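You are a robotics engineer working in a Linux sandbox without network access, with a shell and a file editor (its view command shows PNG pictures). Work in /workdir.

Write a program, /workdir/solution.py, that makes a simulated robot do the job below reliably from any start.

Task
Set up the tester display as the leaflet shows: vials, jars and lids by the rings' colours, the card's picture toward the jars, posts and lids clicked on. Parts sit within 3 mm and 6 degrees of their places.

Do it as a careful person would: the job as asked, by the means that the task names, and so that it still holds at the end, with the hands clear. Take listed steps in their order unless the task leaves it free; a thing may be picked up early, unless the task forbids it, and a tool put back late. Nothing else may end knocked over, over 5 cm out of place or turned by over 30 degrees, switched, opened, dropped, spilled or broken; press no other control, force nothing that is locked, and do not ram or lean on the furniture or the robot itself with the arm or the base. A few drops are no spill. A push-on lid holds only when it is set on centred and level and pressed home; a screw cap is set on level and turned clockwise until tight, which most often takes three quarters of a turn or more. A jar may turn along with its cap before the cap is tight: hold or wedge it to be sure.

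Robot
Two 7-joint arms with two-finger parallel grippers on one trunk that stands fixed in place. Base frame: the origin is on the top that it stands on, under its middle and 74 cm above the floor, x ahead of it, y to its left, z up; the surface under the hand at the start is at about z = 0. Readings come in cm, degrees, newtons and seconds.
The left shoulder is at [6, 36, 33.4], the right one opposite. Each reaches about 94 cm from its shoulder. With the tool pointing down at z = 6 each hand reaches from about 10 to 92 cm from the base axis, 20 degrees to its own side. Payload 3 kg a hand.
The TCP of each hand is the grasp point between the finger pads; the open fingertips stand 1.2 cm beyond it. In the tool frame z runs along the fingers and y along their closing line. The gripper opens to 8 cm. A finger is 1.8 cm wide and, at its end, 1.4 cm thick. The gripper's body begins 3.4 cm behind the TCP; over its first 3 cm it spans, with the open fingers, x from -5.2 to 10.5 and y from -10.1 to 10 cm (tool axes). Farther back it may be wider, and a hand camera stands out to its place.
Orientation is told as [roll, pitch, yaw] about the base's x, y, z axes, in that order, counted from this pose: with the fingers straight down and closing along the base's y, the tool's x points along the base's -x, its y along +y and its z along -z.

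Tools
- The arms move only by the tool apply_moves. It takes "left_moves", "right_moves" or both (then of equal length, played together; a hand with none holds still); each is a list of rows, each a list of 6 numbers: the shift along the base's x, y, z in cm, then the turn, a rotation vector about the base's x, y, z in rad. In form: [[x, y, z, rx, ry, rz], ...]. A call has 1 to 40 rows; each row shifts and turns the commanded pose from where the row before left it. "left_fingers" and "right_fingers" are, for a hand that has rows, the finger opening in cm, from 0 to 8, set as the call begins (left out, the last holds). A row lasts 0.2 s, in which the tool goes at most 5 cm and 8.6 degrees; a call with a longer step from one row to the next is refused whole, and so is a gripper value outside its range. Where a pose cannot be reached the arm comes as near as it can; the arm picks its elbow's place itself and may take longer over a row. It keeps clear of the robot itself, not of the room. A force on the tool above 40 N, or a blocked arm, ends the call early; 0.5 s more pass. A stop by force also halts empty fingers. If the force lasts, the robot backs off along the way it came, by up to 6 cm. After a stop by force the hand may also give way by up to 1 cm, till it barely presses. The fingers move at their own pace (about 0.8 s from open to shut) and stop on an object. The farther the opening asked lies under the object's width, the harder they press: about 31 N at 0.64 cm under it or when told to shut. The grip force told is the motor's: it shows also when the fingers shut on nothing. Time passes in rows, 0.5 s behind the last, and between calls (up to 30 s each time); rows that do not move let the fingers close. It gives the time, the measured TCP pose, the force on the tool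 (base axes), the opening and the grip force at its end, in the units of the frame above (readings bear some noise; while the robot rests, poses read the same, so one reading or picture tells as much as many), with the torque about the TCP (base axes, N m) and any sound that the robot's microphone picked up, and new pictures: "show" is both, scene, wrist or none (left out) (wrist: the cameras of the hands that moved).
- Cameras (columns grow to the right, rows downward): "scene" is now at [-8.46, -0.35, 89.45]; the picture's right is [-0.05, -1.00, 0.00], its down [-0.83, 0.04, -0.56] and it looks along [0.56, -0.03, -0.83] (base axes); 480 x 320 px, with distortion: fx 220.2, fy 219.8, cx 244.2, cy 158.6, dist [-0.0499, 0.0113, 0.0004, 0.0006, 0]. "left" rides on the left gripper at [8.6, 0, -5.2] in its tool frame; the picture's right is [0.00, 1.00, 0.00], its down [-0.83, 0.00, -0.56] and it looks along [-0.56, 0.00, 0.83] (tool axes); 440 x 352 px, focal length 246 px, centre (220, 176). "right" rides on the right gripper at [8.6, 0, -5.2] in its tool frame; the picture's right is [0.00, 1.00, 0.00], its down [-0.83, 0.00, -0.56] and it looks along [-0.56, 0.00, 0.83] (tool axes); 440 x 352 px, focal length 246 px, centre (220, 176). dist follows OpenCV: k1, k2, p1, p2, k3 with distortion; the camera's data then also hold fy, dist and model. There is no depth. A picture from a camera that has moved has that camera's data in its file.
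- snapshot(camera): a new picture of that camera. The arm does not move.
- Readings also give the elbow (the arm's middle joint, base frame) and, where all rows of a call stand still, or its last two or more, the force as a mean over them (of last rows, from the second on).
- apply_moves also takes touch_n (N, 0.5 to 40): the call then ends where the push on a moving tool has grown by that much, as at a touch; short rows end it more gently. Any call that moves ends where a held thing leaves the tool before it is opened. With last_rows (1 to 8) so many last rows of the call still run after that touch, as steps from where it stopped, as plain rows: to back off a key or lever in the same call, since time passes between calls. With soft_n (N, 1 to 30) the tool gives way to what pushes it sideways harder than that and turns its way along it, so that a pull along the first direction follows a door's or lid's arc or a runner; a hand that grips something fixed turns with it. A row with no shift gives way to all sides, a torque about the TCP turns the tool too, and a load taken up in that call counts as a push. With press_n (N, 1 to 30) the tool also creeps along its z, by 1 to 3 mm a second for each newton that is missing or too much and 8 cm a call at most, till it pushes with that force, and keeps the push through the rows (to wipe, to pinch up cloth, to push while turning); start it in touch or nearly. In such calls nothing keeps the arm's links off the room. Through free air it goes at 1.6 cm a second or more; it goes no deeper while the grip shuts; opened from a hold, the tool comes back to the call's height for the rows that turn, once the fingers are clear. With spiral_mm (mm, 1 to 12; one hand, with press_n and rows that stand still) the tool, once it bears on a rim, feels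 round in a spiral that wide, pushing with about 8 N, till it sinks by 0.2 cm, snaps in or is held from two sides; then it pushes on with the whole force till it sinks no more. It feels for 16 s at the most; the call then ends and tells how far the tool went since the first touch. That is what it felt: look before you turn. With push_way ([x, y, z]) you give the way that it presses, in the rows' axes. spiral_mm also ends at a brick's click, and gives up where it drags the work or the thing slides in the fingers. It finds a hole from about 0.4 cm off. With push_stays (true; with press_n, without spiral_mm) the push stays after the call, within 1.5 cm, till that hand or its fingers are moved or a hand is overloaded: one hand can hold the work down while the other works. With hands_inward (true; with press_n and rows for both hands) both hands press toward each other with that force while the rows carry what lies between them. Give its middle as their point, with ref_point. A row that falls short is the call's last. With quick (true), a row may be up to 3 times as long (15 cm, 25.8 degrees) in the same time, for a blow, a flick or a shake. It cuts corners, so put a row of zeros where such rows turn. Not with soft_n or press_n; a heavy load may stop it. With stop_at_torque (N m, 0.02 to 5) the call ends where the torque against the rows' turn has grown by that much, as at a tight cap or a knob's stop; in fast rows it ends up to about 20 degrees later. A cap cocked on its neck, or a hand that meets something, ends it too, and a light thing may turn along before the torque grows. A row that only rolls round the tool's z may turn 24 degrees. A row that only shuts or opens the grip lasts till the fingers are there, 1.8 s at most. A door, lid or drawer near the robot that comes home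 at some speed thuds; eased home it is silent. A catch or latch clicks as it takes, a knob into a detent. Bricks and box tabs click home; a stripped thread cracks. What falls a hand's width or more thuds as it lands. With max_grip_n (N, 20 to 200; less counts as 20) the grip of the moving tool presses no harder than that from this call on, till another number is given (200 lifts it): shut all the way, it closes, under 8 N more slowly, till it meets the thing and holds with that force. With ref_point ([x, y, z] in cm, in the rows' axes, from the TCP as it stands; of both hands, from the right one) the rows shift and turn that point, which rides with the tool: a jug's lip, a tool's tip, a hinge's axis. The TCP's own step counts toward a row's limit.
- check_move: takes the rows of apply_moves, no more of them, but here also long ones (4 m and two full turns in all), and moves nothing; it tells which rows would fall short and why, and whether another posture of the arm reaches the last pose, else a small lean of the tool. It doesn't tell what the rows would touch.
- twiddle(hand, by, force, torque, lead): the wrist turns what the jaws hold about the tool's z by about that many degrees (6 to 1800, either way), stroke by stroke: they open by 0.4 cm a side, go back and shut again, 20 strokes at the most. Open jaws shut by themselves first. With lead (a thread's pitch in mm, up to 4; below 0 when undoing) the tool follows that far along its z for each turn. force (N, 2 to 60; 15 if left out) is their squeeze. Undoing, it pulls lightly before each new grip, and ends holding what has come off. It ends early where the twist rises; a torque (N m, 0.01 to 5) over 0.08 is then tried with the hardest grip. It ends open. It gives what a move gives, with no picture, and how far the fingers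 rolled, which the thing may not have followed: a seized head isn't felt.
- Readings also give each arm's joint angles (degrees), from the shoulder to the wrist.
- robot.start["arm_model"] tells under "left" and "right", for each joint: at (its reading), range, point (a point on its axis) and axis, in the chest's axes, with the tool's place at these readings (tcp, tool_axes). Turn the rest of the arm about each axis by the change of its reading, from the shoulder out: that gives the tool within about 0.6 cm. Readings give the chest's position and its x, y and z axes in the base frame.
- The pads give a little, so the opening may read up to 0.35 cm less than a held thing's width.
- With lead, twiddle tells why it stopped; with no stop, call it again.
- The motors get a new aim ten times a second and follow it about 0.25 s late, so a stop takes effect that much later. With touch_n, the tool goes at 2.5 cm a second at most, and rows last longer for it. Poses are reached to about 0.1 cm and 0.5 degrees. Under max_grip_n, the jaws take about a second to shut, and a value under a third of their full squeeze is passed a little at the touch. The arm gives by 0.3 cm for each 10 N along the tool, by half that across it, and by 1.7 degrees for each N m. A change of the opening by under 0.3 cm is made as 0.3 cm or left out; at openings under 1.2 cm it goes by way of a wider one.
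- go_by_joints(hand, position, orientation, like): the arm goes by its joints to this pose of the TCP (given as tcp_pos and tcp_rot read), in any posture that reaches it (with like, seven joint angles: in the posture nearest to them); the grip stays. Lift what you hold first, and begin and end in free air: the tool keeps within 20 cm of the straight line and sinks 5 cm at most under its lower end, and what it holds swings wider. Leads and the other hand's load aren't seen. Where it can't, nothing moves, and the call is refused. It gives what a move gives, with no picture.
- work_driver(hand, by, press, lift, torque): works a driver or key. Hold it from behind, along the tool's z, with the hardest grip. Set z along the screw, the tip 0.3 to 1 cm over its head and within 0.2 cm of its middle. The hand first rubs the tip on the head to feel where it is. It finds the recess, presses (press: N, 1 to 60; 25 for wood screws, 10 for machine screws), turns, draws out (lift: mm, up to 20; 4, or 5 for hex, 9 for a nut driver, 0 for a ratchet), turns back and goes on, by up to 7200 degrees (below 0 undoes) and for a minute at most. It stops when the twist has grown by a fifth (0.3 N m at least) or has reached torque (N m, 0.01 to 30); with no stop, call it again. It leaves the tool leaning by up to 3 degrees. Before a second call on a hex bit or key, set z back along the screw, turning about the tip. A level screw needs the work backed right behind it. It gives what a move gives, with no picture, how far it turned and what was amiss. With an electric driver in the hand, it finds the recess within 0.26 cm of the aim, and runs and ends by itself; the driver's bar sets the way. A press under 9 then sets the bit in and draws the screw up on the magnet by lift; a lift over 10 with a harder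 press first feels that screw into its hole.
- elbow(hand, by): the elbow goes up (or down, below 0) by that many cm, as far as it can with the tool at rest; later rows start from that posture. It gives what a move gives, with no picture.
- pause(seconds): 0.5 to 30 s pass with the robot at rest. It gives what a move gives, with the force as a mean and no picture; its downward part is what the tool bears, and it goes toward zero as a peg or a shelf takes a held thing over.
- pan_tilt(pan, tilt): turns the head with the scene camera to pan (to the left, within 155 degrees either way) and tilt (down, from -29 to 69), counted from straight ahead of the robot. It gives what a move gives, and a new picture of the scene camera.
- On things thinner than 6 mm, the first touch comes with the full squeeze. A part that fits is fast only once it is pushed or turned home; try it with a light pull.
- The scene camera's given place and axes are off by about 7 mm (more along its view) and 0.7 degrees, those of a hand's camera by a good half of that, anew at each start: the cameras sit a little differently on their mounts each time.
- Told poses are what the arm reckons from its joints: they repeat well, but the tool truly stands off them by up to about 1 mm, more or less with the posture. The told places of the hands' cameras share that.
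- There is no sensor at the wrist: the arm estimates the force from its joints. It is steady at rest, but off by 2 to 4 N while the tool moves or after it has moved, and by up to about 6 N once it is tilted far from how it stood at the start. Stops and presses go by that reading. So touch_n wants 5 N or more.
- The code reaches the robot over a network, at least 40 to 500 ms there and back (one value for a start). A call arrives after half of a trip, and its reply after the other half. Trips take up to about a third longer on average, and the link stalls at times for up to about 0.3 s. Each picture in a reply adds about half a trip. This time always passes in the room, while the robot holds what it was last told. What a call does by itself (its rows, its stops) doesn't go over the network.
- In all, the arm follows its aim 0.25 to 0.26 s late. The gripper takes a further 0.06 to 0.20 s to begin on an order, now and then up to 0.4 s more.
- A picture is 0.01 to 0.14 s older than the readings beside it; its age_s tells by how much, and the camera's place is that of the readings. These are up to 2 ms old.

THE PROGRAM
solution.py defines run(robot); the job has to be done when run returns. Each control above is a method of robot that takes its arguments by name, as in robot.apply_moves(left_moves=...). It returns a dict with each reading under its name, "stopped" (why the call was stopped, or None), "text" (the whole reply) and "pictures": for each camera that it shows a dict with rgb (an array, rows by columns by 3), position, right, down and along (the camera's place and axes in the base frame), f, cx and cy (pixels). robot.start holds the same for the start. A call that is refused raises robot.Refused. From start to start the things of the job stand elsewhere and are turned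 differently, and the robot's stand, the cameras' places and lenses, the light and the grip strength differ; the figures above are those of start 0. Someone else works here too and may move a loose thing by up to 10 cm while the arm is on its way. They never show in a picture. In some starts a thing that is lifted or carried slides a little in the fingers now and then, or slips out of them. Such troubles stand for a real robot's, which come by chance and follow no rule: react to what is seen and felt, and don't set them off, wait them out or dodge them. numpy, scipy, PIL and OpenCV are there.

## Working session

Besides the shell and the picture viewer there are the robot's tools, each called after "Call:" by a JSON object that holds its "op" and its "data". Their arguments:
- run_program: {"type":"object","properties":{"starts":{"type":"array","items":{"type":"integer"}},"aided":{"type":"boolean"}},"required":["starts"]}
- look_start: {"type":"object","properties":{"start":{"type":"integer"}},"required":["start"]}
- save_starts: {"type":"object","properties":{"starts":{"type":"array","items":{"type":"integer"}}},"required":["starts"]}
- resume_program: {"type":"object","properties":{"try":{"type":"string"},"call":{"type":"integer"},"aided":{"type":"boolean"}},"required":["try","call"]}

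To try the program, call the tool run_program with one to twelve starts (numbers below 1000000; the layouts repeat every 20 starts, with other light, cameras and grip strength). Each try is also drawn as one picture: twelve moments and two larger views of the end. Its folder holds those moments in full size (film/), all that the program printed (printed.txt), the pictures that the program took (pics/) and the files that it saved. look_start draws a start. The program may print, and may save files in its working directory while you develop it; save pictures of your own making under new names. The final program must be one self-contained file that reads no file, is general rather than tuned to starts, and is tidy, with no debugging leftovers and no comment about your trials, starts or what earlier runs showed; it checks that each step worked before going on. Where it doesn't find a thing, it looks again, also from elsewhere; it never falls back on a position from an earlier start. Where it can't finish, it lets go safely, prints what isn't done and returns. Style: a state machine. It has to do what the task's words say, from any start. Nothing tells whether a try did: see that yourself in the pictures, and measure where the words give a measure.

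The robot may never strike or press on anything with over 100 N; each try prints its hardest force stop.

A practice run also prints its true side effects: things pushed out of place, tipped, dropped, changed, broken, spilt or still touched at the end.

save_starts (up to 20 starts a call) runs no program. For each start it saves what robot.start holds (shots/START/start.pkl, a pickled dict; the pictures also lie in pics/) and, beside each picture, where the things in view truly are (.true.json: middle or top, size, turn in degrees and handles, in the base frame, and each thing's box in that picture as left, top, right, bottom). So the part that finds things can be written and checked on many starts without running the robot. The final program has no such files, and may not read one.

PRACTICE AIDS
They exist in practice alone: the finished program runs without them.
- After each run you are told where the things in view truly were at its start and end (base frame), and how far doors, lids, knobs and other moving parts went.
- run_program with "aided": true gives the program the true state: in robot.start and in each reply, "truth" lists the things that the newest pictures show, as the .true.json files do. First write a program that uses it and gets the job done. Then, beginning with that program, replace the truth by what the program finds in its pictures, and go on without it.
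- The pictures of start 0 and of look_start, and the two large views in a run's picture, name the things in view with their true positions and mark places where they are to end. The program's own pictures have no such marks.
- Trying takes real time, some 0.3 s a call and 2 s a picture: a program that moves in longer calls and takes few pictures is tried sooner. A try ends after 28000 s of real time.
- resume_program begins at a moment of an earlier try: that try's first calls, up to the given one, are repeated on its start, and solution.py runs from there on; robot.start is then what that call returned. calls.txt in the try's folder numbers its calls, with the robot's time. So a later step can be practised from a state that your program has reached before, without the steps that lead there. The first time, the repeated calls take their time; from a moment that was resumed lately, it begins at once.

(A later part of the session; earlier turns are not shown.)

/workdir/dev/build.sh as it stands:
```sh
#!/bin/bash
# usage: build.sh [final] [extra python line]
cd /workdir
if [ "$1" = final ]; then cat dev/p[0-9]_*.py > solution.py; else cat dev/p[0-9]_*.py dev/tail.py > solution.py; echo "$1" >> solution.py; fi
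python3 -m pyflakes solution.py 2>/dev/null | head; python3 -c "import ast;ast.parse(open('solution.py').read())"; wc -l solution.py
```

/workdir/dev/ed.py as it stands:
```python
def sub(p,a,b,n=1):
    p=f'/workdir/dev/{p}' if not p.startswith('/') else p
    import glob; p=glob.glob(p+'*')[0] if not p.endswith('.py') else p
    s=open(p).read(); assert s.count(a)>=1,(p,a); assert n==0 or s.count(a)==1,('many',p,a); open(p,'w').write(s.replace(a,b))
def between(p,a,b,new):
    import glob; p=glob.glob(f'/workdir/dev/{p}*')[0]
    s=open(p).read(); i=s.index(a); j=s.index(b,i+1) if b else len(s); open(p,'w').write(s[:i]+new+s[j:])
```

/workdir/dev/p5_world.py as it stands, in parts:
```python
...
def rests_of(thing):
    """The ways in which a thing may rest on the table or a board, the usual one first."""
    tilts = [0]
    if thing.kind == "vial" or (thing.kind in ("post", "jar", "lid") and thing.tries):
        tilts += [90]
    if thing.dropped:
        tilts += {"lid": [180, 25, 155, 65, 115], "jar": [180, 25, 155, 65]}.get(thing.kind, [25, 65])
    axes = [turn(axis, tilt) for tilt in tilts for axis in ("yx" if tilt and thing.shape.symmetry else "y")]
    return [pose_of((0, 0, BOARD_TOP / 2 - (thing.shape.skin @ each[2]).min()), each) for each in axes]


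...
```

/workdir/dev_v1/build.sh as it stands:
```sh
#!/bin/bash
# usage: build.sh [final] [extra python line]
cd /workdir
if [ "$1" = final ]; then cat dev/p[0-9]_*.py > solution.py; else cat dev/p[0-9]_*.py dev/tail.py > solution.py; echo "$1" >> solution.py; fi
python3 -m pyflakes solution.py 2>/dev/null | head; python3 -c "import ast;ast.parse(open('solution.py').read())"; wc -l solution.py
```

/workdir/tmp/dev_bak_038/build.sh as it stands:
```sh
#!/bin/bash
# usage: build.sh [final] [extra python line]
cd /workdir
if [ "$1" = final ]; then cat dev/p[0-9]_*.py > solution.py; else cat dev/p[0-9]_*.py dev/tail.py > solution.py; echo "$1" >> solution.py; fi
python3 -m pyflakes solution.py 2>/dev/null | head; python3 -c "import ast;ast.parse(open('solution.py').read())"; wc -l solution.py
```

```bash
cd /workdir/dev; python3 - <<'E'
from ed import *
sub('p5','''    if thing.dropped:
        tilts += {"lid": [180, 25, 155, 65, 115], "jar": [180, 25, 155, 65]}.get(thing.kind, [25, 65])
''','''    if thing.kind in ("jar", "lid") and (thing.dropped or thing.tries > 1):
        tilts += [180]
    if thing.dropped:
        tilts += [25, 155, 65, 115] if 180 in tilts else [25, 65]
''')
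E
./build.sh "_STOP = lambda job, name: job.setbacks > 14"; sed -n '/^def rests_of/,/^def shows/p' p5_world.py
```

```text
2275 solution.py
def rests_of(thing):
    """The ways in which a thing may rest on the table or a board, the usual one first."""
    tilts = [0]
    if thing.kind == "vial" or (thing.kind in ("post", "jar", "lid") and thing.tries):
        tilts += [90]
    if thing.kind in ("jar", "lid") and (thing.dropped or thing.tries > 1):
        tilts += [180]
    if thing.dropped:
        tilts += [25, 155, 65, 115] if 180 in tilts else [25, 65]
    axes = [turn(axis, tilt) for tilt in tilts for axis in ("yx" if tilt and thing.shape.symmetry else "y")]
    return [pose_of((0, 0, BOARD_TOP / 2 - (thing.shape.skin @ each[2]).min()), each) for each in axes]


def shows_picture(view, pose):
```

Call:
{"op": "run_program", "data": {"starts": [85,86,87,88,89,90,91,92,93,94,95,96]}}

```text
start 85: the program ran to its end; ended at 871 s after 445 calls; force stops 0; side effects: none; picture: runs/042_start85/film.png
truly, at the start (base frame, cm): display plinth middle [49.4, 10.5, 1.3], turned 176.0 degrees; display riser middle [65.5, -15.6, 2.4], turned -100.0 degrees; header card middle [36.2, -22.5, 4.8], turned 90.0 degrees; pink serum vial middle [53.6, -21.1, 3.8], turned 64.0 degrees; pink cream jar middle [67.1, 35.5, 1.6], turned 4.0 degrees; teal serum vial middle [52.7, -30.4, 3.8], turned 130.0 degrees; teal cream jar middle [60.8, 38.6, 2.2], turned 43.0 degrees; orange serum vial middle [54.1, -14.2, 3.8], turned 113.0 degrees; orange cream jar middle [52.0, 30.5, 2.2], turned 90.0 degrees; purple serum vial middle [58.0, -25.3, 3.8], turned 90.0 degrees; purple cream jar middle [52.0, 37.7, 2.2], turned 90.0 degrees; card post middle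 [41.0, 45.5, 4.6], turned 90.0 degrees; card post middle [52.0, 45.5, 4.6], turned 90.0 degrees; pink jar lid middle [38.0, 37.7, 1.3], turned 90.0 degrees; teal jar lid middle [38.0, 30.5, 1.3], turned 90.0 degrees; orange jar lid middle [45.0, 37.7, 1.3], turned 90.0 degrees
truly, at the end (base frame, cm): display plinth middle [49.0, 10.4, 1.3], turned 176.0 degrees; display riser middle [48.9, 9.0, 3.4], turned 176.0 degrees; header card middle [48.6, 3.3, 11.8], turned 176.0 degrees; pink serum vial middle [57.6, 8.5, 7.4], turned 153.0 degrees; pink cream jar middle [58.1, 15.2, 3.0], turned -26.0 degrees; teal serum vial middle [51.8, 8.8, 7.4], turned 115.0 degrees; teal cream jar middle [52.3, 15.7, 3.0], turned 11.0 degrees; orange serum vial middle [45.9, 9.2, 7.4], turned 129.0 degrees; orange cream jar middle [46.5, 16.0, 3.0], turned 45.0 degrees; purple serum vial middle [40.2, 9.7, 7.4], turned 91.0 degrees; purple cream jar middle [40.8, 16.5, 3.0], turned 60.0 degrees; card post middle [41.5, 3.8, 5.4], turned 176.0 degrees; card post middle [55.4, 2.8, 5.4], turned 176.0 degrees; pink jar lid middle [58.1, 15.2, 4.5], turned 151.0 degrees; teal jar lid middle [52.3, 15.7, 4.5], turned 132.0 degrees; orange jar lid middle [46.5, 16.0, 4.5], turned 120.0 degrees
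post: set
post: set
riser: set
card: set
orange vial: set
pink vial: set
purple vial: set
teal vial: set
orange jar: set
pink jar: set
purple jar: set
teal jar: set
orange lid: set
purple lid: set
pink lid: set
teal lid: set
The display is set up.
calls 445 pics 105 sim 871s real 1255s

start 86: the program ran to its end; ended at 836 s after 447 calls; force stops 0; side effects: none; picture: runs/042_start86/film.png
truly, at the start (base frame, cm): display plinth middle [55.5, 8.9, 1.3], turned 166.0 degrees; display riser middle [46.5, -22.5, 2.6], turned 90.0 degrees; header card middle [36.2, -22.5, 4.8], turned 90.0 degrees; pink serum vial middle [54.1, -20.8, 3.8], turned -143.0 degrees; pink cream jar middle [58.8, 30.9, 2.2], turned -173.0 degrees; teal serum vial middle [62.1, -27.1, 3.8], turned 103.0 degrees; teal cream jar middle [68.4, 35.4, 1.6], turned 37.0 degrees; orange serum vial middle [54.4, -12.6, 3.8], turned -8.0 degrees; orange cream jar middle [52.8, 31.2, 2.2], turned 93.0 degrees; purple serum vial middle [58.0, -25.3, 3.8], turned 90.0 degrees; purple cream jar middle [52.4, 38.3, 2.2], turned 93.0 degrees; card post middle [41.0, 45.5, 4.6], turned 93.0 degrees; card post middle [52.0, 46.1, 4.6], turned 93.0 degrees; pink jar lid middle [38.4, 37.6, 1.3], turned 93.0 degrees; teal jar lid middle [38.8, 30.4, 1.3], turned 93.0 degrees; orange jar lid middle [45.4, 38.0, 1.3], turned 93.0 degrees
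truly, at the end (base frame, cm): display plinth middle [55.5, 8.9, 1.3], turned 166.0 degrees; display riser middle [55.1, 7.6, 3.4], turned -14.0 degrees; header card middle [53.8, 2.0, 11.8], turned 166.0 degrees; pink serum vial middle [63.6, 5.5, 7.4], turned -98.0 degrees; pink cream jar middle [65.3, 12.0, 3.0], turned 171.0 degrees; teal serum vial middle [58.0, 6.9, 7.4], turned 147.0 degrees; teal cream jar middle [59.6, 13.5, 3.0], turned 22.0 degrees; orange serum vial middle [52.4, 8.3, 7.4], turned 22.0 degrees; orange cream jar middle [54.1, 14.9, 3.0], turned 62.0 degrees; purple serum vial middle [46.7, 9.7, 7.4], turned 45.0 degrees; purple cream jar middle [48.5, 16.3, 3.0], turned 63.0 degrees; card post middle [47.0, 3.7, 5.4], turned 166.0 degrees; card post middle [60.5, 0.3, 5.4], turned 166.0 degrees; pink jar lid middle [65.3, 12.0, 4.5], turned 169.0 degrees; teal jar lid middle [59.6, 13.5, 4.5], turned 79.0 degrees; orange jar lid middle [54.1, 14.9, 4.5], turned 77.0 degrees
post: set
post: set
riser: set
card: set
orange vial: set
pink vial: set
purple vial: set
teal vial: set
purple jar: set
orange jar: set
pink jar: set
teal jar: set
purple lid: set
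teal lid: set
orange lid: set
pink lid: set
The display is set up.
calls 447 pics 106 sim 836s real 1227s

start 87: the program ran to its end; ended at 768 s after 445 calls; force stops 0; side effects: none; picture: runs/042_start87/film.png
truly, at the start (base frame, cm): display plinth middle [52.7, 0.0, 1.3], turned -167.0 degrees; display riser middle [42.6, -34.5, 2.6], turned -84.0 degrees; header card middle [36.2, -32.5, 4.8], turned 90.0 degrees; pink serum vial middle [53.8, -28.5, 3.8], turned 37.0 degrees; pink cream jar middle [68.5, 16.4, 1.6], turned 53.0 degrees; teal serum vial middle [67.5, -35.6, 3.2], turned 11.0 degrees; teal cream jar middle [59.0, 27.7, 2.2], turned 90.0 degrees; orange serum vial middle [58.5, -26.4, 3.8], turned -74.0 degrees; orange cream jar middle [52.0, 20.5, 2.2], turned 90.0 degrees; purple serum vial middle [54.5, -34.7, 3.8], turned -103.0 degrees; purple cream jar middle [50.0, 28.2, 2.2], turned 39.0 degrees; card post middle [41.0, 35.5, 4.6], turned 90.0 degrees; card post middle [52.0, 35.5, 4.6], turned 90.0 degrees; pink jar lid middle [38.0, 27.7, 1.3], turned 90.0 degrees; teal jar lid middle [38.0, 20.5, 1.3], turned 90.0 degrees; orange jar lid middle [43.7, 27.8, 1.3], turned -13.0 degrees
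truly, at the end (base frame, cm): display plinth middle [52.6, 0.0, 1.3], turned -167.0 degrees; display riser middle [52.9, -1.3, 3.4], turned -167.0 degrees; header card middle [54.1, -6.9, 11.8], turned -167.0 degrees; pink serum vial middle [61.4, 0.6, 7.4], turned -9.0 degrees; pink cream jar middle [59.8, 7.3, 3.0], turned 38.0 degrees; teal serum vial middle [55.8, -0.7, 7.4], turned 26.0 degrees; teal cream jar middle [54.2, 5.9, 3.0], turned 60.0 degrees; orange serum vial middle [50.1, -1.9, 7.4], turned -88.0 degrees; orange cream jar middle [48.6, 4.7, 3.0], turned 74.0 degrees; purple serum vial middle [44.4, -3.2, 7.4], turned -73.0 degrees; purple cream jar middle [42.9, 3.3, 3.0], turned 9.0 degrees; card post middle [47.4, -8.5, 5.4], turned 13.0 degrees; card post middle [61.0, -5.4, 5.4], turned 13.0 degrees; pink jar lid middle [59.8, 7.3, 4.5], turned 75.0 degrees; teal jar lid middle [54.2, 5.9, 4.5], turned -150.0 degrees; orange jar lid middle [48.6, 4.7, 4.5], turned 75.0 degrees
post: set
post: set
riser: set
card: set
purple vial: set
pink vial: set
orange vial: set
teal vial: set
orange jar: set
purple jar: set
pink jar: set
teal jar: set
purple lid: set
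orange lid: set
pink lid: set
teal lid: set
The display is set up.
calls 445 pics 105 sim 768s real 1177s

start 88: the program ran to its end; ended at 976 s after 468 calls; force stops 0; side effects: none; picture: runs/042_start88/film.png
truly, at the start (base frame, cm): display plinth middle [45.0, -1.8, 1.3], turned 88.0 degrees; display riser middle [43.5, -27.1, 2.6], turned 76.0 degrees; header card middle [36.2, -32.5, 4.8], turned 90.0 degrees; pink serum vial middle [66.8, -30.1, 1.1], turned -88.0 degrees; pink cream jar middle [59.9, 21.2, 2.2], turned -148.0 degrees; teal serum vial middle [58.0, -44.5, 3.8], turned 60.0 degrees; teal cream jar middle [61.1, 28.2, 2.2], turned 89.0 degrees; orange serum vial middle [66.8, -24.9, 3.2], turned -35.0 degrees; orange cream jar middle [51.4, 19.8, 2.2], turned 90.0 degrees; purple serum vial middle [66.9, -35.1, 3.2], turned 129.0 degrees; purple cream jar middle [55.6, 27.0, 2.2], turned 90.0 degrees; card post middle [40.4, 34.8, 4.6], turned 90.0 degrees; card post middle [51.4, 34.8, 4.6], turned 90.0 degrees; pink jar lid middle [38.6, 25.1, 1.3], turned -159.0 degrees; teal jar lid middle [37.9, 18.3, 1.3], turned -116.0 degrees; orange jar lid middle [44.4, 27.0, 1.3], turned 90.0 degrees
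truly, at the end (base frame, cm): display plinth middle [45.2, -2.2, 1.3], turned 88.0 degrees; display riser middle [43.9, -2.2, 3.4], turned 88.0 degrees; header card middle [38.1, -1.9, 11.8], turned 88.0 degrees; pink serum vial middle [43.6, -10.8, 7.4], turned 102.0 degrees; pink cream jar middle [50.4, -11.1, 3.0], turned -176.0 degrees; teal serum vial middle [43.8, -5.0, 7.4], turned 105.0 degrees; teal cream jar middle [50.6, -5.2, 3.0], turned 58.0 degrees; orange serum vial middle [43.9, 0.7, 7.4], turned -5.0 degrees; orange cream jar middle [50.7, 0.6, 3.0], turned 76.0 degrees; purple serum vial middle [44.1, 6.6, 7.4], turned 173.0 degrees; purple cream jar middle [50.9, 6.3, 3.0], turned 60.0 degrees; card post middle [38.3, 5.0, 5.4], turned 88.0 degrees; card post middle [37.9, -9.0, 5.4], turned 88.0 degrees; pink jar lid middle [50.4, -11.1, 4.5], turned 171.0 degrees; teal jar lid middle [50.6, -5.2, 4.5], turned -176.0 degrees; orange jar lid middle [50.7, 0.6, 4.5], turned 75.0 degrees
post: set
post: set
approach (riser): it is not where it was
riser: set
card: set
pink vial: set
purple vial: set
teal vial: set
orange vial: set
orange jar: set
pink jar: set
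purple jar: set
teal jar: set
purple lid: set
orange lid: set
pink lid: set
teal lid: set
The display is set up.
calls 468 pics 111 sim 976s real 1343s

start 89: the program ran to its end; ended at 938 s after 468 calls; force stops 0; side effects: none; picture: runs/042_start89/film.png
truly, at the start (base frame, cm): display plinth middle [51.3, 8.3, 1.3], turned 87.0 degrees; display riser middle [44.5, -22.5, 2.6], turned -71.0 degrees; header card middle [36.2, -22.5, 4.8], turned 90.0 degrees; pink serum vial middle [57.0, -19.3, 3.8], turned -134.0 degrees; pink cream jar middle [64.1, 26.1, 1.9], turned -37.0 degrees; teal serum vial middle [59.1, -39.0, 1.1], turned 3.0 degrees; teal cream jar middle [59.0, 37.7, 2.2], turned 90.0 degrees; orange serum vial middle [61.8, -14.9, 3.8], turned -94.0 degrees; orange cream jar middle [53.1, 26.9, 2.2], turned 50.0 degrees; purple serum vial middle [65.5, -26.2, 3.2], turned 147.0 degrees; purple cream jar middle [52.0, 37.7, 2.2], turned 90.0 degrees; card post middle [41.0, 45.5, 4.6], turned 90.0 degrees; card post middle [52.0, 45.5, 4.6], turned 90.0 degrees; pink jar lid middle [38.0, 37.7, 1.3], turned 90.0 degrees; teal jar lid middle [38.0, 30.5, 1.3], turned 90.0 degrees; orange jar lid middle [45.1, 35.6, 1.3], turned -13.0 degrees
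truly, at the end (base frame, cm): display plinth middle [51.2, 8.6, 1.3], turned 87.0 degrees; display riser middle [49.8, 8.6, 3.4], turned 87.0 degrees; header card middle [44.1, 9.0, 11.8], turned 87.0 degrees; pink serum vial middle [49.4, -0.1, 7.4], turned -104.0 degrees; pink cream jar middle [56.2, -0.4, 3.0], turned -3.0 degrees; teal serum vial middle [49.6, 5.7, 7.4], turned -98.0 degrees; teal cream jar middle [56.4, 5.4, 3.0], turned 60.0 degrees; orange serum vial middle [50.0, 11.5, 7.4], turned -64.0 degrees; orange cream jar middle [56.8, 11.1, 3.0], turned 35.0 degrees; purple serum vial middle [50.4, 17.3, 7.4], turned -168.0 degrees; purple cream jar middle [57.1, 17.0, 3.0], turned 58.0 degrees; card post middle [43.7, 2.0, 5.4], turned 87.0 degrees; card post middle [44.5, 16.0, 5.4], turned 87.0 degrees; pink jar lid middle [56.2, -0.4, 4.5], turned 44.0 degrees; teal jar lid middle [56.4, 5.4, 4.5], turned 60.0 degrees; orange jar lid middle [56.8, 11.1, 4.5], turned -42.0 degrees
post: set
post: set
riser: set
card: set
teal vial: set
purple vial: set
pink vial: set
orange vial: set
purple jar: set
orange jar: set
teal jar: set
pink jar: set
orange lid: set
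purple lid: set
teal lid: set
pink lid: set
The display is set up.
calls 468 pics 113 sim 938s real 1326s

start 90: the program ran to its end; ended at 750 s after 445 calls; force stops 0; side effects: none; picture: runs/042_start90/film.png
truly, at the start (base frame, cm): display plinth middle [56.3, -2.3, 1.3], turned -85.0 degrees; display riser middle [46.0, -31.8, 2.6], turned 88.0 degrees; header card middle [35.7, -31.5, 4.8], turned 88.0 degrees; pink serum vial middle [67.3, -27.6, 3.2], turned -117.0 degrees; pink cream jar middle [61.0, 18.0, 2.2], turned 57.0 degrees; teal serum vial middle [52.7, -38.1, 3.8], turned -3.0 degrees; teal cream jar middle [67.7, 22.7, 1.6], turned -143.0 degrees; orange serum vial middle [61.2, -24.4, 3.8], turned 119.0 degrees; orange cream jar middle [52.0, 20.5, 2.2], turned 90.0 degrees; purple serum vial middle [66.0, -36.7, 3.2], turned 115.0 degrees; purple cream jar middle [54.1, 26.6, 2.2], turned 178.0 degrees; card post middle [41.0, 35.5, 4.6], turned 90.0 degrees; card post middle [52.0, 35.5, 4.6], turned 90.0 degrees; pink jar lid middle [38.0, 27.7, 1.3], turned 90.0 degrees; teal jar lid middle [38.0, 20.5, 1.3], turned 90.0 degrees; orange jar lid middle [45.0, 27.7, 1.3], turned 90.0 degrees
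truly, at the end (base frame, cm): display plinth middle [56.2, -2.3, 1.3], turned -85.0 degrees; display riser middle [57.6, -2.1, 3.4], turned 95.0 degrees; header card middle [63.3, -1.6, 11.8], turned -85.0 degrees; pink serum vial middle [56.7, 6.5, 7.4], turned -56.0 degrees; pink cream jar middle [49.9, 5.9, 3.0], turned 73.0 degrees; teal serum vial middle [57.2, 0.8, 7.4], turned 41.0 degrees; teal cream jar middle [50.5, 0.1, 3.0], turned -172.0 degrees; orange serum vial middle [57.8, -5.0, 7.4], turned 133.0 degrees; orange cream jar middle [51.1, -5.7, 3.0], turned 62.0 degrees; purple serum vial middle [58.3, -10.8, 7.4], turned 160.0 degrees; purple cream jar middle [51.6, -11.4, 3.0], turned 148.0 degrees; card post middle [63.9, -8.6, 5.4], turned 95.0 degrees; card post middle [62.7, 5.3, 5.4], turned 95.0 degrees; pink jar lid middle [49.9, 5.9, 4.5], turned 135.0 degrees; teal jar lid middle [50.5, 0.1, 4.5], turned 45.0 degrees; orange jar lid middle [51.1, -5.7, 4.5], turned 46.0 degrees
post: set
post: set
riser: set
card: set
teal vial: set
purple vial: set
pink vial: set
orange vial: set
purple jar: set
orange jar: set
teal jar: set
pink jar: set
purple lid: set
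teal lid: set
pink lid: set
orange lid: set
The display is set up.
calls 445 pics 108 sim 750s real 1098s

start 91: the program ran to its end; ended at 1064 s after 362 calls; force stops 0; side effects: none; picture: runs/042_start91/film.png
truly, at the start (base frame, cm): display plinth middle [52.1, -6.9, 1.3], turned 151.0 degrees; display riser middle [42.4, -34.0, 2.6], turned -85.0 degrees; header card middle [36.2, -37.5, 4.8], turned 90.0 degrees; pink serum vial middle [55.1, -33.4, 3.8], turned 84.0 degrees; pink cream jar middle [64.9, 20.2, 1.6], turned -37.0 degrees; teal serum vial middle [60.1, -49.4, 3.8], turned -54.0 degrees; teal cream jar middle [59.0, 22.7, 2.2], turned 90.0 degrees; orange serum vial middle [57.2, -27.2, 3.8], turned -109.0 degrees; orange cream jar middle [52.0, 15.5, 2.2], turned 90.0 degrees; purple serum vial middle [65.6, -38.5, 3.2], turned 116.0 degrees; purple cream jar middle [52.8, 24.5, 2.2], turned -142.0 degrees; card post middle [41.0, 30.5, 4.6], turned 90.0 degrees; card post middle [52.0, 30.5, 4.6], turned 90.0 degrees; pink jar lid middle [38.0, 22.7, 1.3], turned 90.0 degrees; teal jar lid middle [38.0, 15.5, 1.3], turned 90.0 degrees; orange jar lid middle [45.0, 22.7, 1.3], turned 90.0 degrees
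truly, at the end (base frame, cm): display plinth middle [38.8, -1.2, 1.3], turned 156.0 degrees; display riser middle [42.5, -34.3, 2.6], turned -84.0 degrees; header card middle [36.4, -42.8, 4.8], turned 90.0 degrees; pink serum vial middle [58.3, -36.4, 1.7], turned 44.0 degrees; pink cream jar middle [65.1, 20.2, 1.6], turned -37.0 degrees; teal serum vial middle [60.3, -49.5, 3.8], turned -53.0 degrees; teal cream jar middle [59.1, 22.8, 2.2], turned 90.0 degrees; orange serum vial middle [57.2, -27.3, 3.8], turned -108.0 degrees; orange cream jar middle [52.1, 15.6, 2.2], turned 90.0 degrees; purple serum vial middle [65.6, -38.5, 3.2], turned 116.0 degrees; purple cream jar middle [52.9, 24.6, 2.2], turned -142.0 degrees; card post middle [42.3, -10.5, 5.4], turned -24.0 degrees; card post middle [25.5, -10.4, 0.9], turned 7.0 degrees; pink jar lid middle [38.1, 22.9, 1.3], turned 90.0 degrees; teal jar lid middle [38.1, 15.7, 1.3], turned 90.0 degrees; orange jar lid middle [45.1, 22.8, 1.3], turned 90.0 degrees
carry (post): the left hand was stopped: stopped in row 15 (left hand): the held thing left the tool; the commanded pose is now the measured one
approach (post): it is not where it was
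post: set
size_up (post): it is not where it was
align (post): the display is not seen where it stood
carry (post): the right hand was stopped: stopped in row 15 (right hand): the held thing left the tool; the commanded pose is now the measured one
align (post): the display is not seen where it stood
align (post): the display is not seen where it stood
align (post): the display is not seen where it stood
carry (post): the right hand was stopped: stopped in row 14 (right hand): the held thing left the tool; the commanded pose is now the measured one
Not done: post, riser, card, pink vial, teal vial, orange vial, purple vial, pink jar, teal jar, orange jar, purple jar, pink lid, teal lid, orange lid, purple lid
calls 362 pics 87 sim 1064s real 1831s

start 92: the program ran to its end; ended at 888 s after 450 calls; force stops 0; side effects: none; picture: runs/042_start92/film.png
truly, at the start (base frame, cm): display plinth middle [51.7, -0.9, 1.3], turned 151.0 degrees; display riser middle [48.3, -32.4, 2.6], turned -107.0 degrees; header card middle [35.8, -33.1, 4.8], turned 90.0 degrees; pink serum vial middle [66.0, -26.5, 3.2], turned 172.0 degrees; pink cream jar middle [61.3, 18.3, 2.2], turned -124.0 degrees; teal serum vial middle [60.5, -38.7, 3.8], turned 93.0 degrees; teal cream jar middle [59.0, 27.7, 2.2], turned 90.0 degrees; orange serum vial middle [57.5, -24.5, 3.8], turned 90.0 degrees; orange cream jar middle [50.6, 17.0, 2.2], turned -1.0 degrees; purple serum vial middle [62.4, -33.6, 3.8], turned -101.0 degrees; purple cream jar middle [52.0, 27.7, 2.2], turned 90.0 degrees; card post middle [41.0, 35.5, 4.6], turned 90.0 degrees; card post middle [52.0, 35.5, 4.6], turned 90.0 degrees; pink jar lid middle [38.0, 27.7, 1.3], turned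 90.0 degrees; teal jar lid middle [37.4, 19.5, 1.3], turned 63.0 degrees; orange jar lid middle [45.0, 27.7, 1.3], turned 90.0 degrees
truly, at the end (base frame, cm): display plinth middle [51.7, -0.9, 1.3], turned 151.0 degrees; display riser middle [51.1, -2.1, 3.4], turned -29.0 degrees; header card middle [48.4, -7.0, 11.8], turned 151.0 degrees; pink serum vial middle [58.7, -6.3, 7.4], turned -170.0 degrees; pink cream jar middle [61.9, -0.2, 3.0], turned -124.0 degrees; teal serum vial middle [53.6, -3.4, 7.4], turned 138.0 degrees; teal cream jar middle [56.8, 2.5, 3.0], turned 60.0 degrees; orange serum vial middle [48.5, -0.6, 7.4], turned 75.0 degrees; orange cream jar middle [51.8, 5.2, 3.0], turned 14.0 degrees; purple serum vial middle [43.5, 2.1, 7.4], turned 34.0 degrees; purple cream jar middle [46.7, 8.1, 3.0], turned 90.0 degrees; card post middle [42.2, -3.8, 5.4], turned 151.0 degrees; card post middle [54.4, -10.5, 5.4], turned 152.0 degrees; pink jar lid middle [61.9, -0.2, 4.5], turned 60.0 degrees; teal jar lid middle [56.8, 2.5, 4.5], turned 32.0 degrees; orange jar lid middle [51.8, 5.2, 4.5], turned 75.0 degrees
post: set
post: set
riser: set
card: set
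pink vial: set
orange vial: set
purple vial: set
teal vial: set
purple jar: set
teal jar: set
orange jar: set
pink jar: set
purple lid: set
teal lid: set
pink lid: set
orange lid: set
The display is set up.
calls 450 pics 110 sim 887s real 1217s

start 93: the program ran to its end; ended at 930 s after 471 calls; force stops 0; side effects: none; picture: runs/042_start93/film.png
truly, at the start (base frame, cm): display plinth middle [57.3, 1.4, 1.3], turned 11.0 degrees; display riser middle [47.5, -28.0, 2.6], turned 108.0 degrees; header card middle [36.2, -32.5, 4.8], turned 90.0 degrees; pink serum vial middle [67.9, -29.2, 3.2], turned 75.0 degrees; pink cream jar middle [59.0, 20.5, 2.2], turned 90.0 degrees; teal serum vial middle [56.2, -48.5, 1.1], turned 2.0 degrees; teal cream jar middle [66.8, 16.7, 1.6], turned 86.0 degrees; orange serum vial middle [56.0, -22.1, 3.8], turned -75.0 degrees; orange cream jar middle [52.0, 20.5, 2.2], turned 90.0 degrees; purple serum vial middle [61.2, -35.8, 3.8], turned 7.0 degrees; purple cream jar middle [52.0, 27.7, 2.2], turned 90.0 degrees; card post middle [41.0, 35.5, 4.6], turned 90.0 degrees; card post middle [52.0, 35.5, 4.6], turned 90.0 degrees; pink jar lid middle [38.0, 27.7, 1.3], turned 90.0 degrees; teal jar lid middle [38.0, 20.5, 1.3], turned 90.0 degrees; orange jar lid middle [45.0, 27.7, 1.3], turned 90.0 degrees
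truly, at the end (base frame, cm): display plinth middle [57.3, 1.4, 1.3], turned 11.0 degrees; display riser middle [57.1, 2.7, 3.4], turned -169.0 degrees; header card middle [56.0, 8.3, 11.8], turned 11.0 degrees; pink serum vial middle [48.5, 1.0, 7.4], turned 105.0 degrees; pink cream jar middle [49.9, -5.7, 3.0], turned -15.0 degrees; teal serum vial middle [54.3, 2.2, 7.4], turned 119.0 degrees; teal cream jar middle [55.5, -4.5, 3.0], turned -34.0 degrees; orange serum vial middle [60.0, 3.2, 7.4], turned -60.0 degrees; orange cream jar middle [61.3, -3.4, 3.0], turned 60.0 degrees; purple serum vial middle [65.7, 4.4, 7.4], turned 37.0 degrees; purple cream jar middle [66.9, -2.3, 3.0], turned 46.0 degrees; card post middle [49.1, 7.0, 5.4], turned 11.0 degrees; card post middle [62.8, 9.7, 5.4], turned -169.0 degrees; pink jar lid middle [49.9, -5.7, 4.5], turned 60.0 degrees; teal jar lid middle [55.5, -4.5, 4.5], turned 60.0 degrees; orange jar lid middle [61.3, -3.4, 4.5], turned 60.0 degrees
post: set
post: set
riser: set
card: set
teal vial: set
purple vial: set
pink vial: set
orange vial: set
purple jar: set
orange jar: set
pink jar: set
teal jar: set
purple lid: set
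pink lid: set
orange lid: set
teal lid: set
The display is set up.
calls 471 pics 112 sim 930s real 1335s

start 94: the program ran to its end; ended at 824 s after 468 calls; force stops 0; side effects: none; picture: runs/042_start94/film.png
truly, at the start (base frame, cm): display plinth middle [52.1, -2.0, 1.3], turned 82.0 degrees; display riser middle [46.3, -31.9, 2.6], turned 91.0 degrees; header card middle [36.0, -32.0, 4.8], turned 91.0 degrees; pink serum vial middle [56.6, -30.1, 3.8], turned 68.0 degrees; pink cream jar middle [67.9, 20.3, 1.6], turned 155.0 degrees; teal serum vial middle [40.6, -38.0, 3.8], turned -48.0 degrees; teal cream jar middle [67.3, 28.1, 1.6], turned -132.0 degrees; orange serum vial middle [57.7, -23.4, 3.8], turned 91.0 degrees; orange cream jar middle [52.0, 20.5, 2.2], turned 90.0 degrees; purple serum vial middle [57.8, -34.6, 3.8], turned 91.0 degrees; purple cream jar middle [53.1, 27.3, 2.2], turned -28.0 degrees; card post middle [41.0, 35.5, 4.6], turned 90.0 degrees; card post middle [52.0, 35.5, 4.6], turned 90.0 degrees; pink jar lid middle [38.0, 27.7, 1.3], turned 90.0 degrees; teal jar lid middle [38.0, 20.5, 1.3], turned 90.0 degrees; orange jar lid middle [45.0, 27.7, 1.3], turned 90.0 degrees
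truly, at the end (base frame, cm): display plinth middle [52.2, -2.0, 1.3], turned 82.0 degrees; display riser middle [50.8, -1.7, 3.4], turned 82.0 degrees; header card middle [45.2, -1.1, 11.8], turned 82.0 degrees; teal cream jar middle [57.1, -5.6, 3.0], turned -161.0 degrees; orange serum vial middle [51.2, 1.1, 7.4], turned 135.0 degrees; orange cream jar middle [58.0, 0.2, 3.0], turned 75.0 degrees; purple serum vial middle [52.0, 6.8, 7.4], turned 136.0 degrees; purple cream jar middle [58.8, 5.9, 3.0], turned -50.0 degrees; card post middle [46.1, 5.9, 5.4], turned 82.0 degrees; card post middle [44.2, -7.9, 5.4], turned 82.0 degrees; pink jar lid middle [56.4, -11.4, 4.5], turned 45.0 degrees; teal jar lid middle [57.1, -5.6, 4.5], turned 60.0 degrees; orange jar lid middle [58.0, 0.2, 4.5], turned 75.0 degrees; purple jar lid middle [58.8, 5.9, 4.5], turned -178.0 degrees; printed yellow t-shirt middle [32.9, -56.3, 3.2], its own corners (two of the hem, then the upper outer ends) [[32.5, -48.4, 0.1], [33.3, -55.6, 0.1], [23.1, -61.2, 0.1], [40.6, -50.8, 0.1]], the middle of its top edge [30.7, -64.7, 0.5], 20% lying open
post: set
post: set
riser: set
card: set
purple vial: set
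orange vial: set
pink vial: set
teal vial: set
purple jar: set
orange jar: set
pink jar: set
teal jar: set
orange lid: set
pink lid: set
teal lid: set
insert (purple lid): it stands on the rim of its seat
purple lid: set
The display is set up.
calls 468 pics 113 sim 824s real 1177s

start 95: the program ran to its end; ended at 816 s after 452 calls; force stops 0; side effects: none; picture: runs/042_start95/film.png
truly, at the start (base frame, cm): display plinth middle [53.3, 8.8, 1.3], turned 157.0 degrees; display riser middle [65.4, -24.8, 2.4], turned 98.0 degrees; header card middle [36.8, -20.6, 4.8], turned 89.0 degrees; pink serum vial middle [58.6, -18.3, 3.8], turned 89.0 degrees; pink cream jar middle [67.8, 38.7, 1.6], turned 130.0 degrees; teal serum vial middle [55.4, -30.4, 3.8], turned 141.0 degrees; teal cream jar middle [59.0, 37.7, 2.2], turned 90.0 degrees; orange serum vial middle [58.8, -12.7, 3.8], turned 89.0 degrees; orange cream jar middle [56.3, 29.3, 2.2], turned -2.0 degrees; purple serum vial middle [58.5, -23.9, 3.8], turned 89.0 degrees; purple cream jar middle [52.0, 37.7, 2.2], turned 90.0 degrees; card post middle [41.0, 45.5, 4.6], turned 90.0 degrees; card post middle [52.0, 45.5, 4.6], turned 90.0 degrees; pink jar lid middle [38.0, 37.7, 1.3], turned 90.0 degrees; teal jar lid middle [38.0, 30.5, 1.3], turned 90.0 degrees; orange jar lid middle [45.0, 37.7, 1.3], turned 90.0 degrees
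truly, at the end (base frame, cm): display plinth middle [53.3, 8.8, 1.3], turned 157.0 degrees; display riser middle [52.8, 7.5, 3.4], turned 157.0 degrees; header card middle [50.5, 2.2, 11.8], turned 157.0 degrees; pink serum vial middle [60.8, 4.1, 7.4], turned 178.0 degrees; pink cream jar middle [63.5, 10.5, 3.0], turned 97.0 degrees; teal serum vial middle [55.5, 6.5, 7.4], turned -178.0 degrees; teal cream jar middle [58.1, 12.7, 3.0], turned 60.0 degrees; orange serum vial middle [50.2, 8.7, 7.4], turned 178.0 degrees; orange cream jar middle [52.7, 14.9, 3.0], turned -17.0 degrees; purple serum vial middle [44.8, 11.0, 7.4], turned 89.0 degrees; purple cream jar middle [47.5, 17.2, 3.0], turned 45.0 degrees; card post middle [57.0, -0.5, 5.4], turned 157.0 degrees; card post middle [44.1, 5.0, 5.4], turned -23.0 degrees; pink jar lid middle [63.5, 10.5, 4.5], turned 87.0 degrees; teal jar lid middle [58.1, 12.7, 4.5], turned 75.0 degrees; orange jar lid middle [52.7, 14.9, 4.5], turned 104.0 degrees
post: set
post: set
riser: set
card: set
pink vial: set
purple vial: set
orange vial: set
teal vial: set
purple jar: set
teal jar: set
pink jar: set
orange jar: set
orange lid: set
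teal lid: set
purple lid: set
pink lid: set
The display is set up.
calls 452 pics 107 sim 816s real 1143s

start 96: the program ran to its end; ended at 878 s after 452 calls; force stops 0; side effects: none; picture: runs/042_start96/film.png
truly, at the start (base frame, cm): display plinth middle [51.3, -2.7, 1.3], turned 171.0 degrees; display riser middle [66.5, -33.8, 2.3], turned 97.0 degrees; header card middle [36.2, -32.5, 4.8], turned 90.0 degrees; pink serum vial middle [56.3, -31.5, 3.8], turned 82.0 degrees; pink cream jar middle [67.5, 23.9, 1.6], turned 57.0 degrees; teal serum vial middle [48.5, -36.9, 3.8], turned 176.0 degrees; teal cream jar middle [59.0, 25.8, 2.2], turned 91.0 degrees; orange serum vial middle [55.0, -27.1, 3.8], turned 113.0 degrees; orange cream jar middle [52.1, 18.5, 2.2], turned 91.0 degrees; purple serum vial middle [58.0, -35.3, 3.8], turned 90.0 degrees; purple cream jar middle [52.0, 25.7, 2.2], turned 91.0 degrees; card post middle [40.9, 33.4, 4.6], turned 91.0 degrees; card post middle [51.9, 33.5, 4.6], turned 91.0 degrees; pink jar lid middle [38.0, 25.6, 1.3], turned 91.0 degrees; teal jar lid middle [38.1, 18.4, 1.3], turned 91.0 degrees; orange jar lid middle [45.0, 25.7, 1.3], turned 91.0 degrees
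truly, at the end (base frame, cm): display plinth middle [51.3, -2.6, 1.3], turned 171.0 degrees; display riser middle [51.1, -3.9, 3.4], turned 171.0 degrees; header card middle [50.1, -9.5, 11.8], turned 170.0 degrees; pink serum vial middle [59.7, -5.3, 7.4], turned 173.0 degrees; pink cream jar middle [60.8, 1.4, 3.0], turned 47.0 degrees; teal serum vial middle [54.0, -4.3, 7.4], turned -154.0 degrees; teal cream jar middle [55.0, 2.3, 3.0], turned 46.0 degrees; orange serum vial middle [48.3, -3.5, 7.4], turned 111.0 degrees; orange cream jar middle [49.3, 3.3, 3.0], turned 76.0 degrees; purple serum vial middle [42.6, -2.6, 7.4], turned 150.0 degrees; purple cream jar middle [43.6, 4.2, 3.0], turned 61.0 degrees; card post middle [57.0, -10.7, 5.4], turned 170.0 degrees; card post middle [43.2, -8.4, 5.4], turned 170.0 degrees; pink jar lid middle [60.8, 1.4, 4.5], turned 63.0 degrees; teal jar lid middle [55.0, 2.3, 4.5], turned 135.0 degrees; orange jar lid middle [49.3, 3.3, 4.5], turned 121.0 degrees
post: set
post: set
riser: set
card: set
orange vial: set
pink vial: set
purple vial: set
teal vial: set
purple jar: set
teal jar: set
orange jar: set
pink jar: set
purple lid: set
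orange lid: set
pink lid: set
teal lid: set
The display is set up.
calls 452 pics 108 sim 878s real 1315s
```

```bash
cd /workdir/runs/042_start91; grep -n "== \|TROUBLE" log.txt | cut -c1-170 | head -150
```

```text
1:[  0     0s r   0] == survey_table None 
7:[  5     7s r  13] == calibrate_cameras None 
50:[ 37    72s r  88] == find_parts None 
140:[ 69   134s r 182] == choose_part None 
143:[ 69   134s r 182] == approach post 
154:[ 75   144s r 191] == grasp post 
158:[ 78   149s r 196] == carry post 
161:[ 80   154s r 203] !! TROUBLE carry post the left hand was stopped: stopped in row 15 (left hand): the held thing left the tool; the commanded pose is now the measure
162:[ 80   154s r 203] == recover post h7.78 off [0.06 0.37]
166:[ 83   158s r 207] == choose_part post 
167:[ 83   158s r 207] == find_parts post 
191:[ 98   228s r 369] == choose_part post 
194:[ 98   228s r 370] == approach post 
209:[106   284s r 438] !! TROUBLE approach post it is not where it was
210:[106   284s r 438] == recover post 
213:[108   301s r 450] == choose_part post 
214:[108   301s r 451] == find_parts post 
255:[140   454s r 762] == choose_part post 
258:[140   454s r 762] == approach post 
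270:[147   496s r 793] == grasp post 
274:[150   501s r 798] == carry post 
277:[152   506s r 805] == align post 
285:[155   509s r 812] == insert post 
289:[158   513s r 818] == press post h0.14 off [ 0.06 -0.01]
294:[162   520s r 830] == release post h0.00 off [0.11 0.02]
297:[164   522s r 832] == verify post h-0.10 off [0.11 0.  ]
301:[165   522s r 833] == choose_part post 
303:[165   522s r 833] == size_up post 
310:[170   534s r 871] !! TROUBLE size_up post it is not where it was
311:[170   534s r 871] == recover post 
314:[172   550s r 881] == choose_part post 
315:[172   550s r 881] == find_parts post 
360:[208   732s r1216] == choose_part post 
362:[208   732s r1216] == approach post 
374:[214   742s r1238] == grasp post 
378:[217   758s r1250] == carry post 
381:[219   762s r1256] == align post 
424:[240   787s r1309] !! TROUBLE align post the display is not seen where it stood
425:[240   787s r1309] == recover post h13.79 off [-7.71  3.98]
427:[241   788s r1310] == draw_back post 
432:[242   788s r1313] == carry post 
434:[243   793s r1321] !! TROUBLE carry post the right hand was stopped: stopped in row 15 (right hand): the held thing left the tool; the commanded pose is now the measu
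435:[243   793s r1321] == recover post h9.41 off [-2.74  1.79]
439:[246   798s r1325] == choose_part post 
440:[246   798s r1325] == find_parts post 
447:[250   805s r1368] == choose_part post 
449:[250   805s r1368] == approach post 
463:[257   854s r1417] == grasp post 
467:[260   870s r1430] == carry post 
470:[262   873s r1434] == align post 
513:[283   901s r1488] !! TROUBLE align post the display is not seen where it stood
514:[283   901s r1488] == recover post h6.62 off [ 8.13 -4.73]
516:[284   902s r1489] == draw_back post 
522:[286   904s r1494] == carry post 
525:[288   912s r1523] == align post 
566:[311   958s r1639] !! TROUBLE align post the display is not seen where it stood
567:[311   958s r1639] == recover post h7.08 off [ 5.25 -3.04]
569:[312   959s r1641] == draw_back post 
575:[314   961s r1645] == put_back post 
582:[320   976s r1667] == choose_part post 
584:[320   976s r1667] == approach post 
596:[326   985s r1676] == grasp post 
600:[329   990s r1682] == carry post 
603:[331   993s r1685] == align post 
646:[353  1044s r1800] !! TROUBLE align post the display is not seen where it stood
647:[353  1044s r1800] == recover post h6.73 off [-8.12  4.2 ]
649:[354  1045s r1801] == draw_back post 
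655:[357  1048s r1810] == carry post 
657:[358  1056s r1821] !! TROUBLE carry post the right hand was stopped: stopped in row 14 (right hand): the held thing left the tool; the commanded pose is now the measu
658:[358  1056s r1821] == recover post h8.74 off [-3.13  1.94]
662:[361  1061s r1828] == choose_part post 
663:[361  1061s r1828] == finish post 
```

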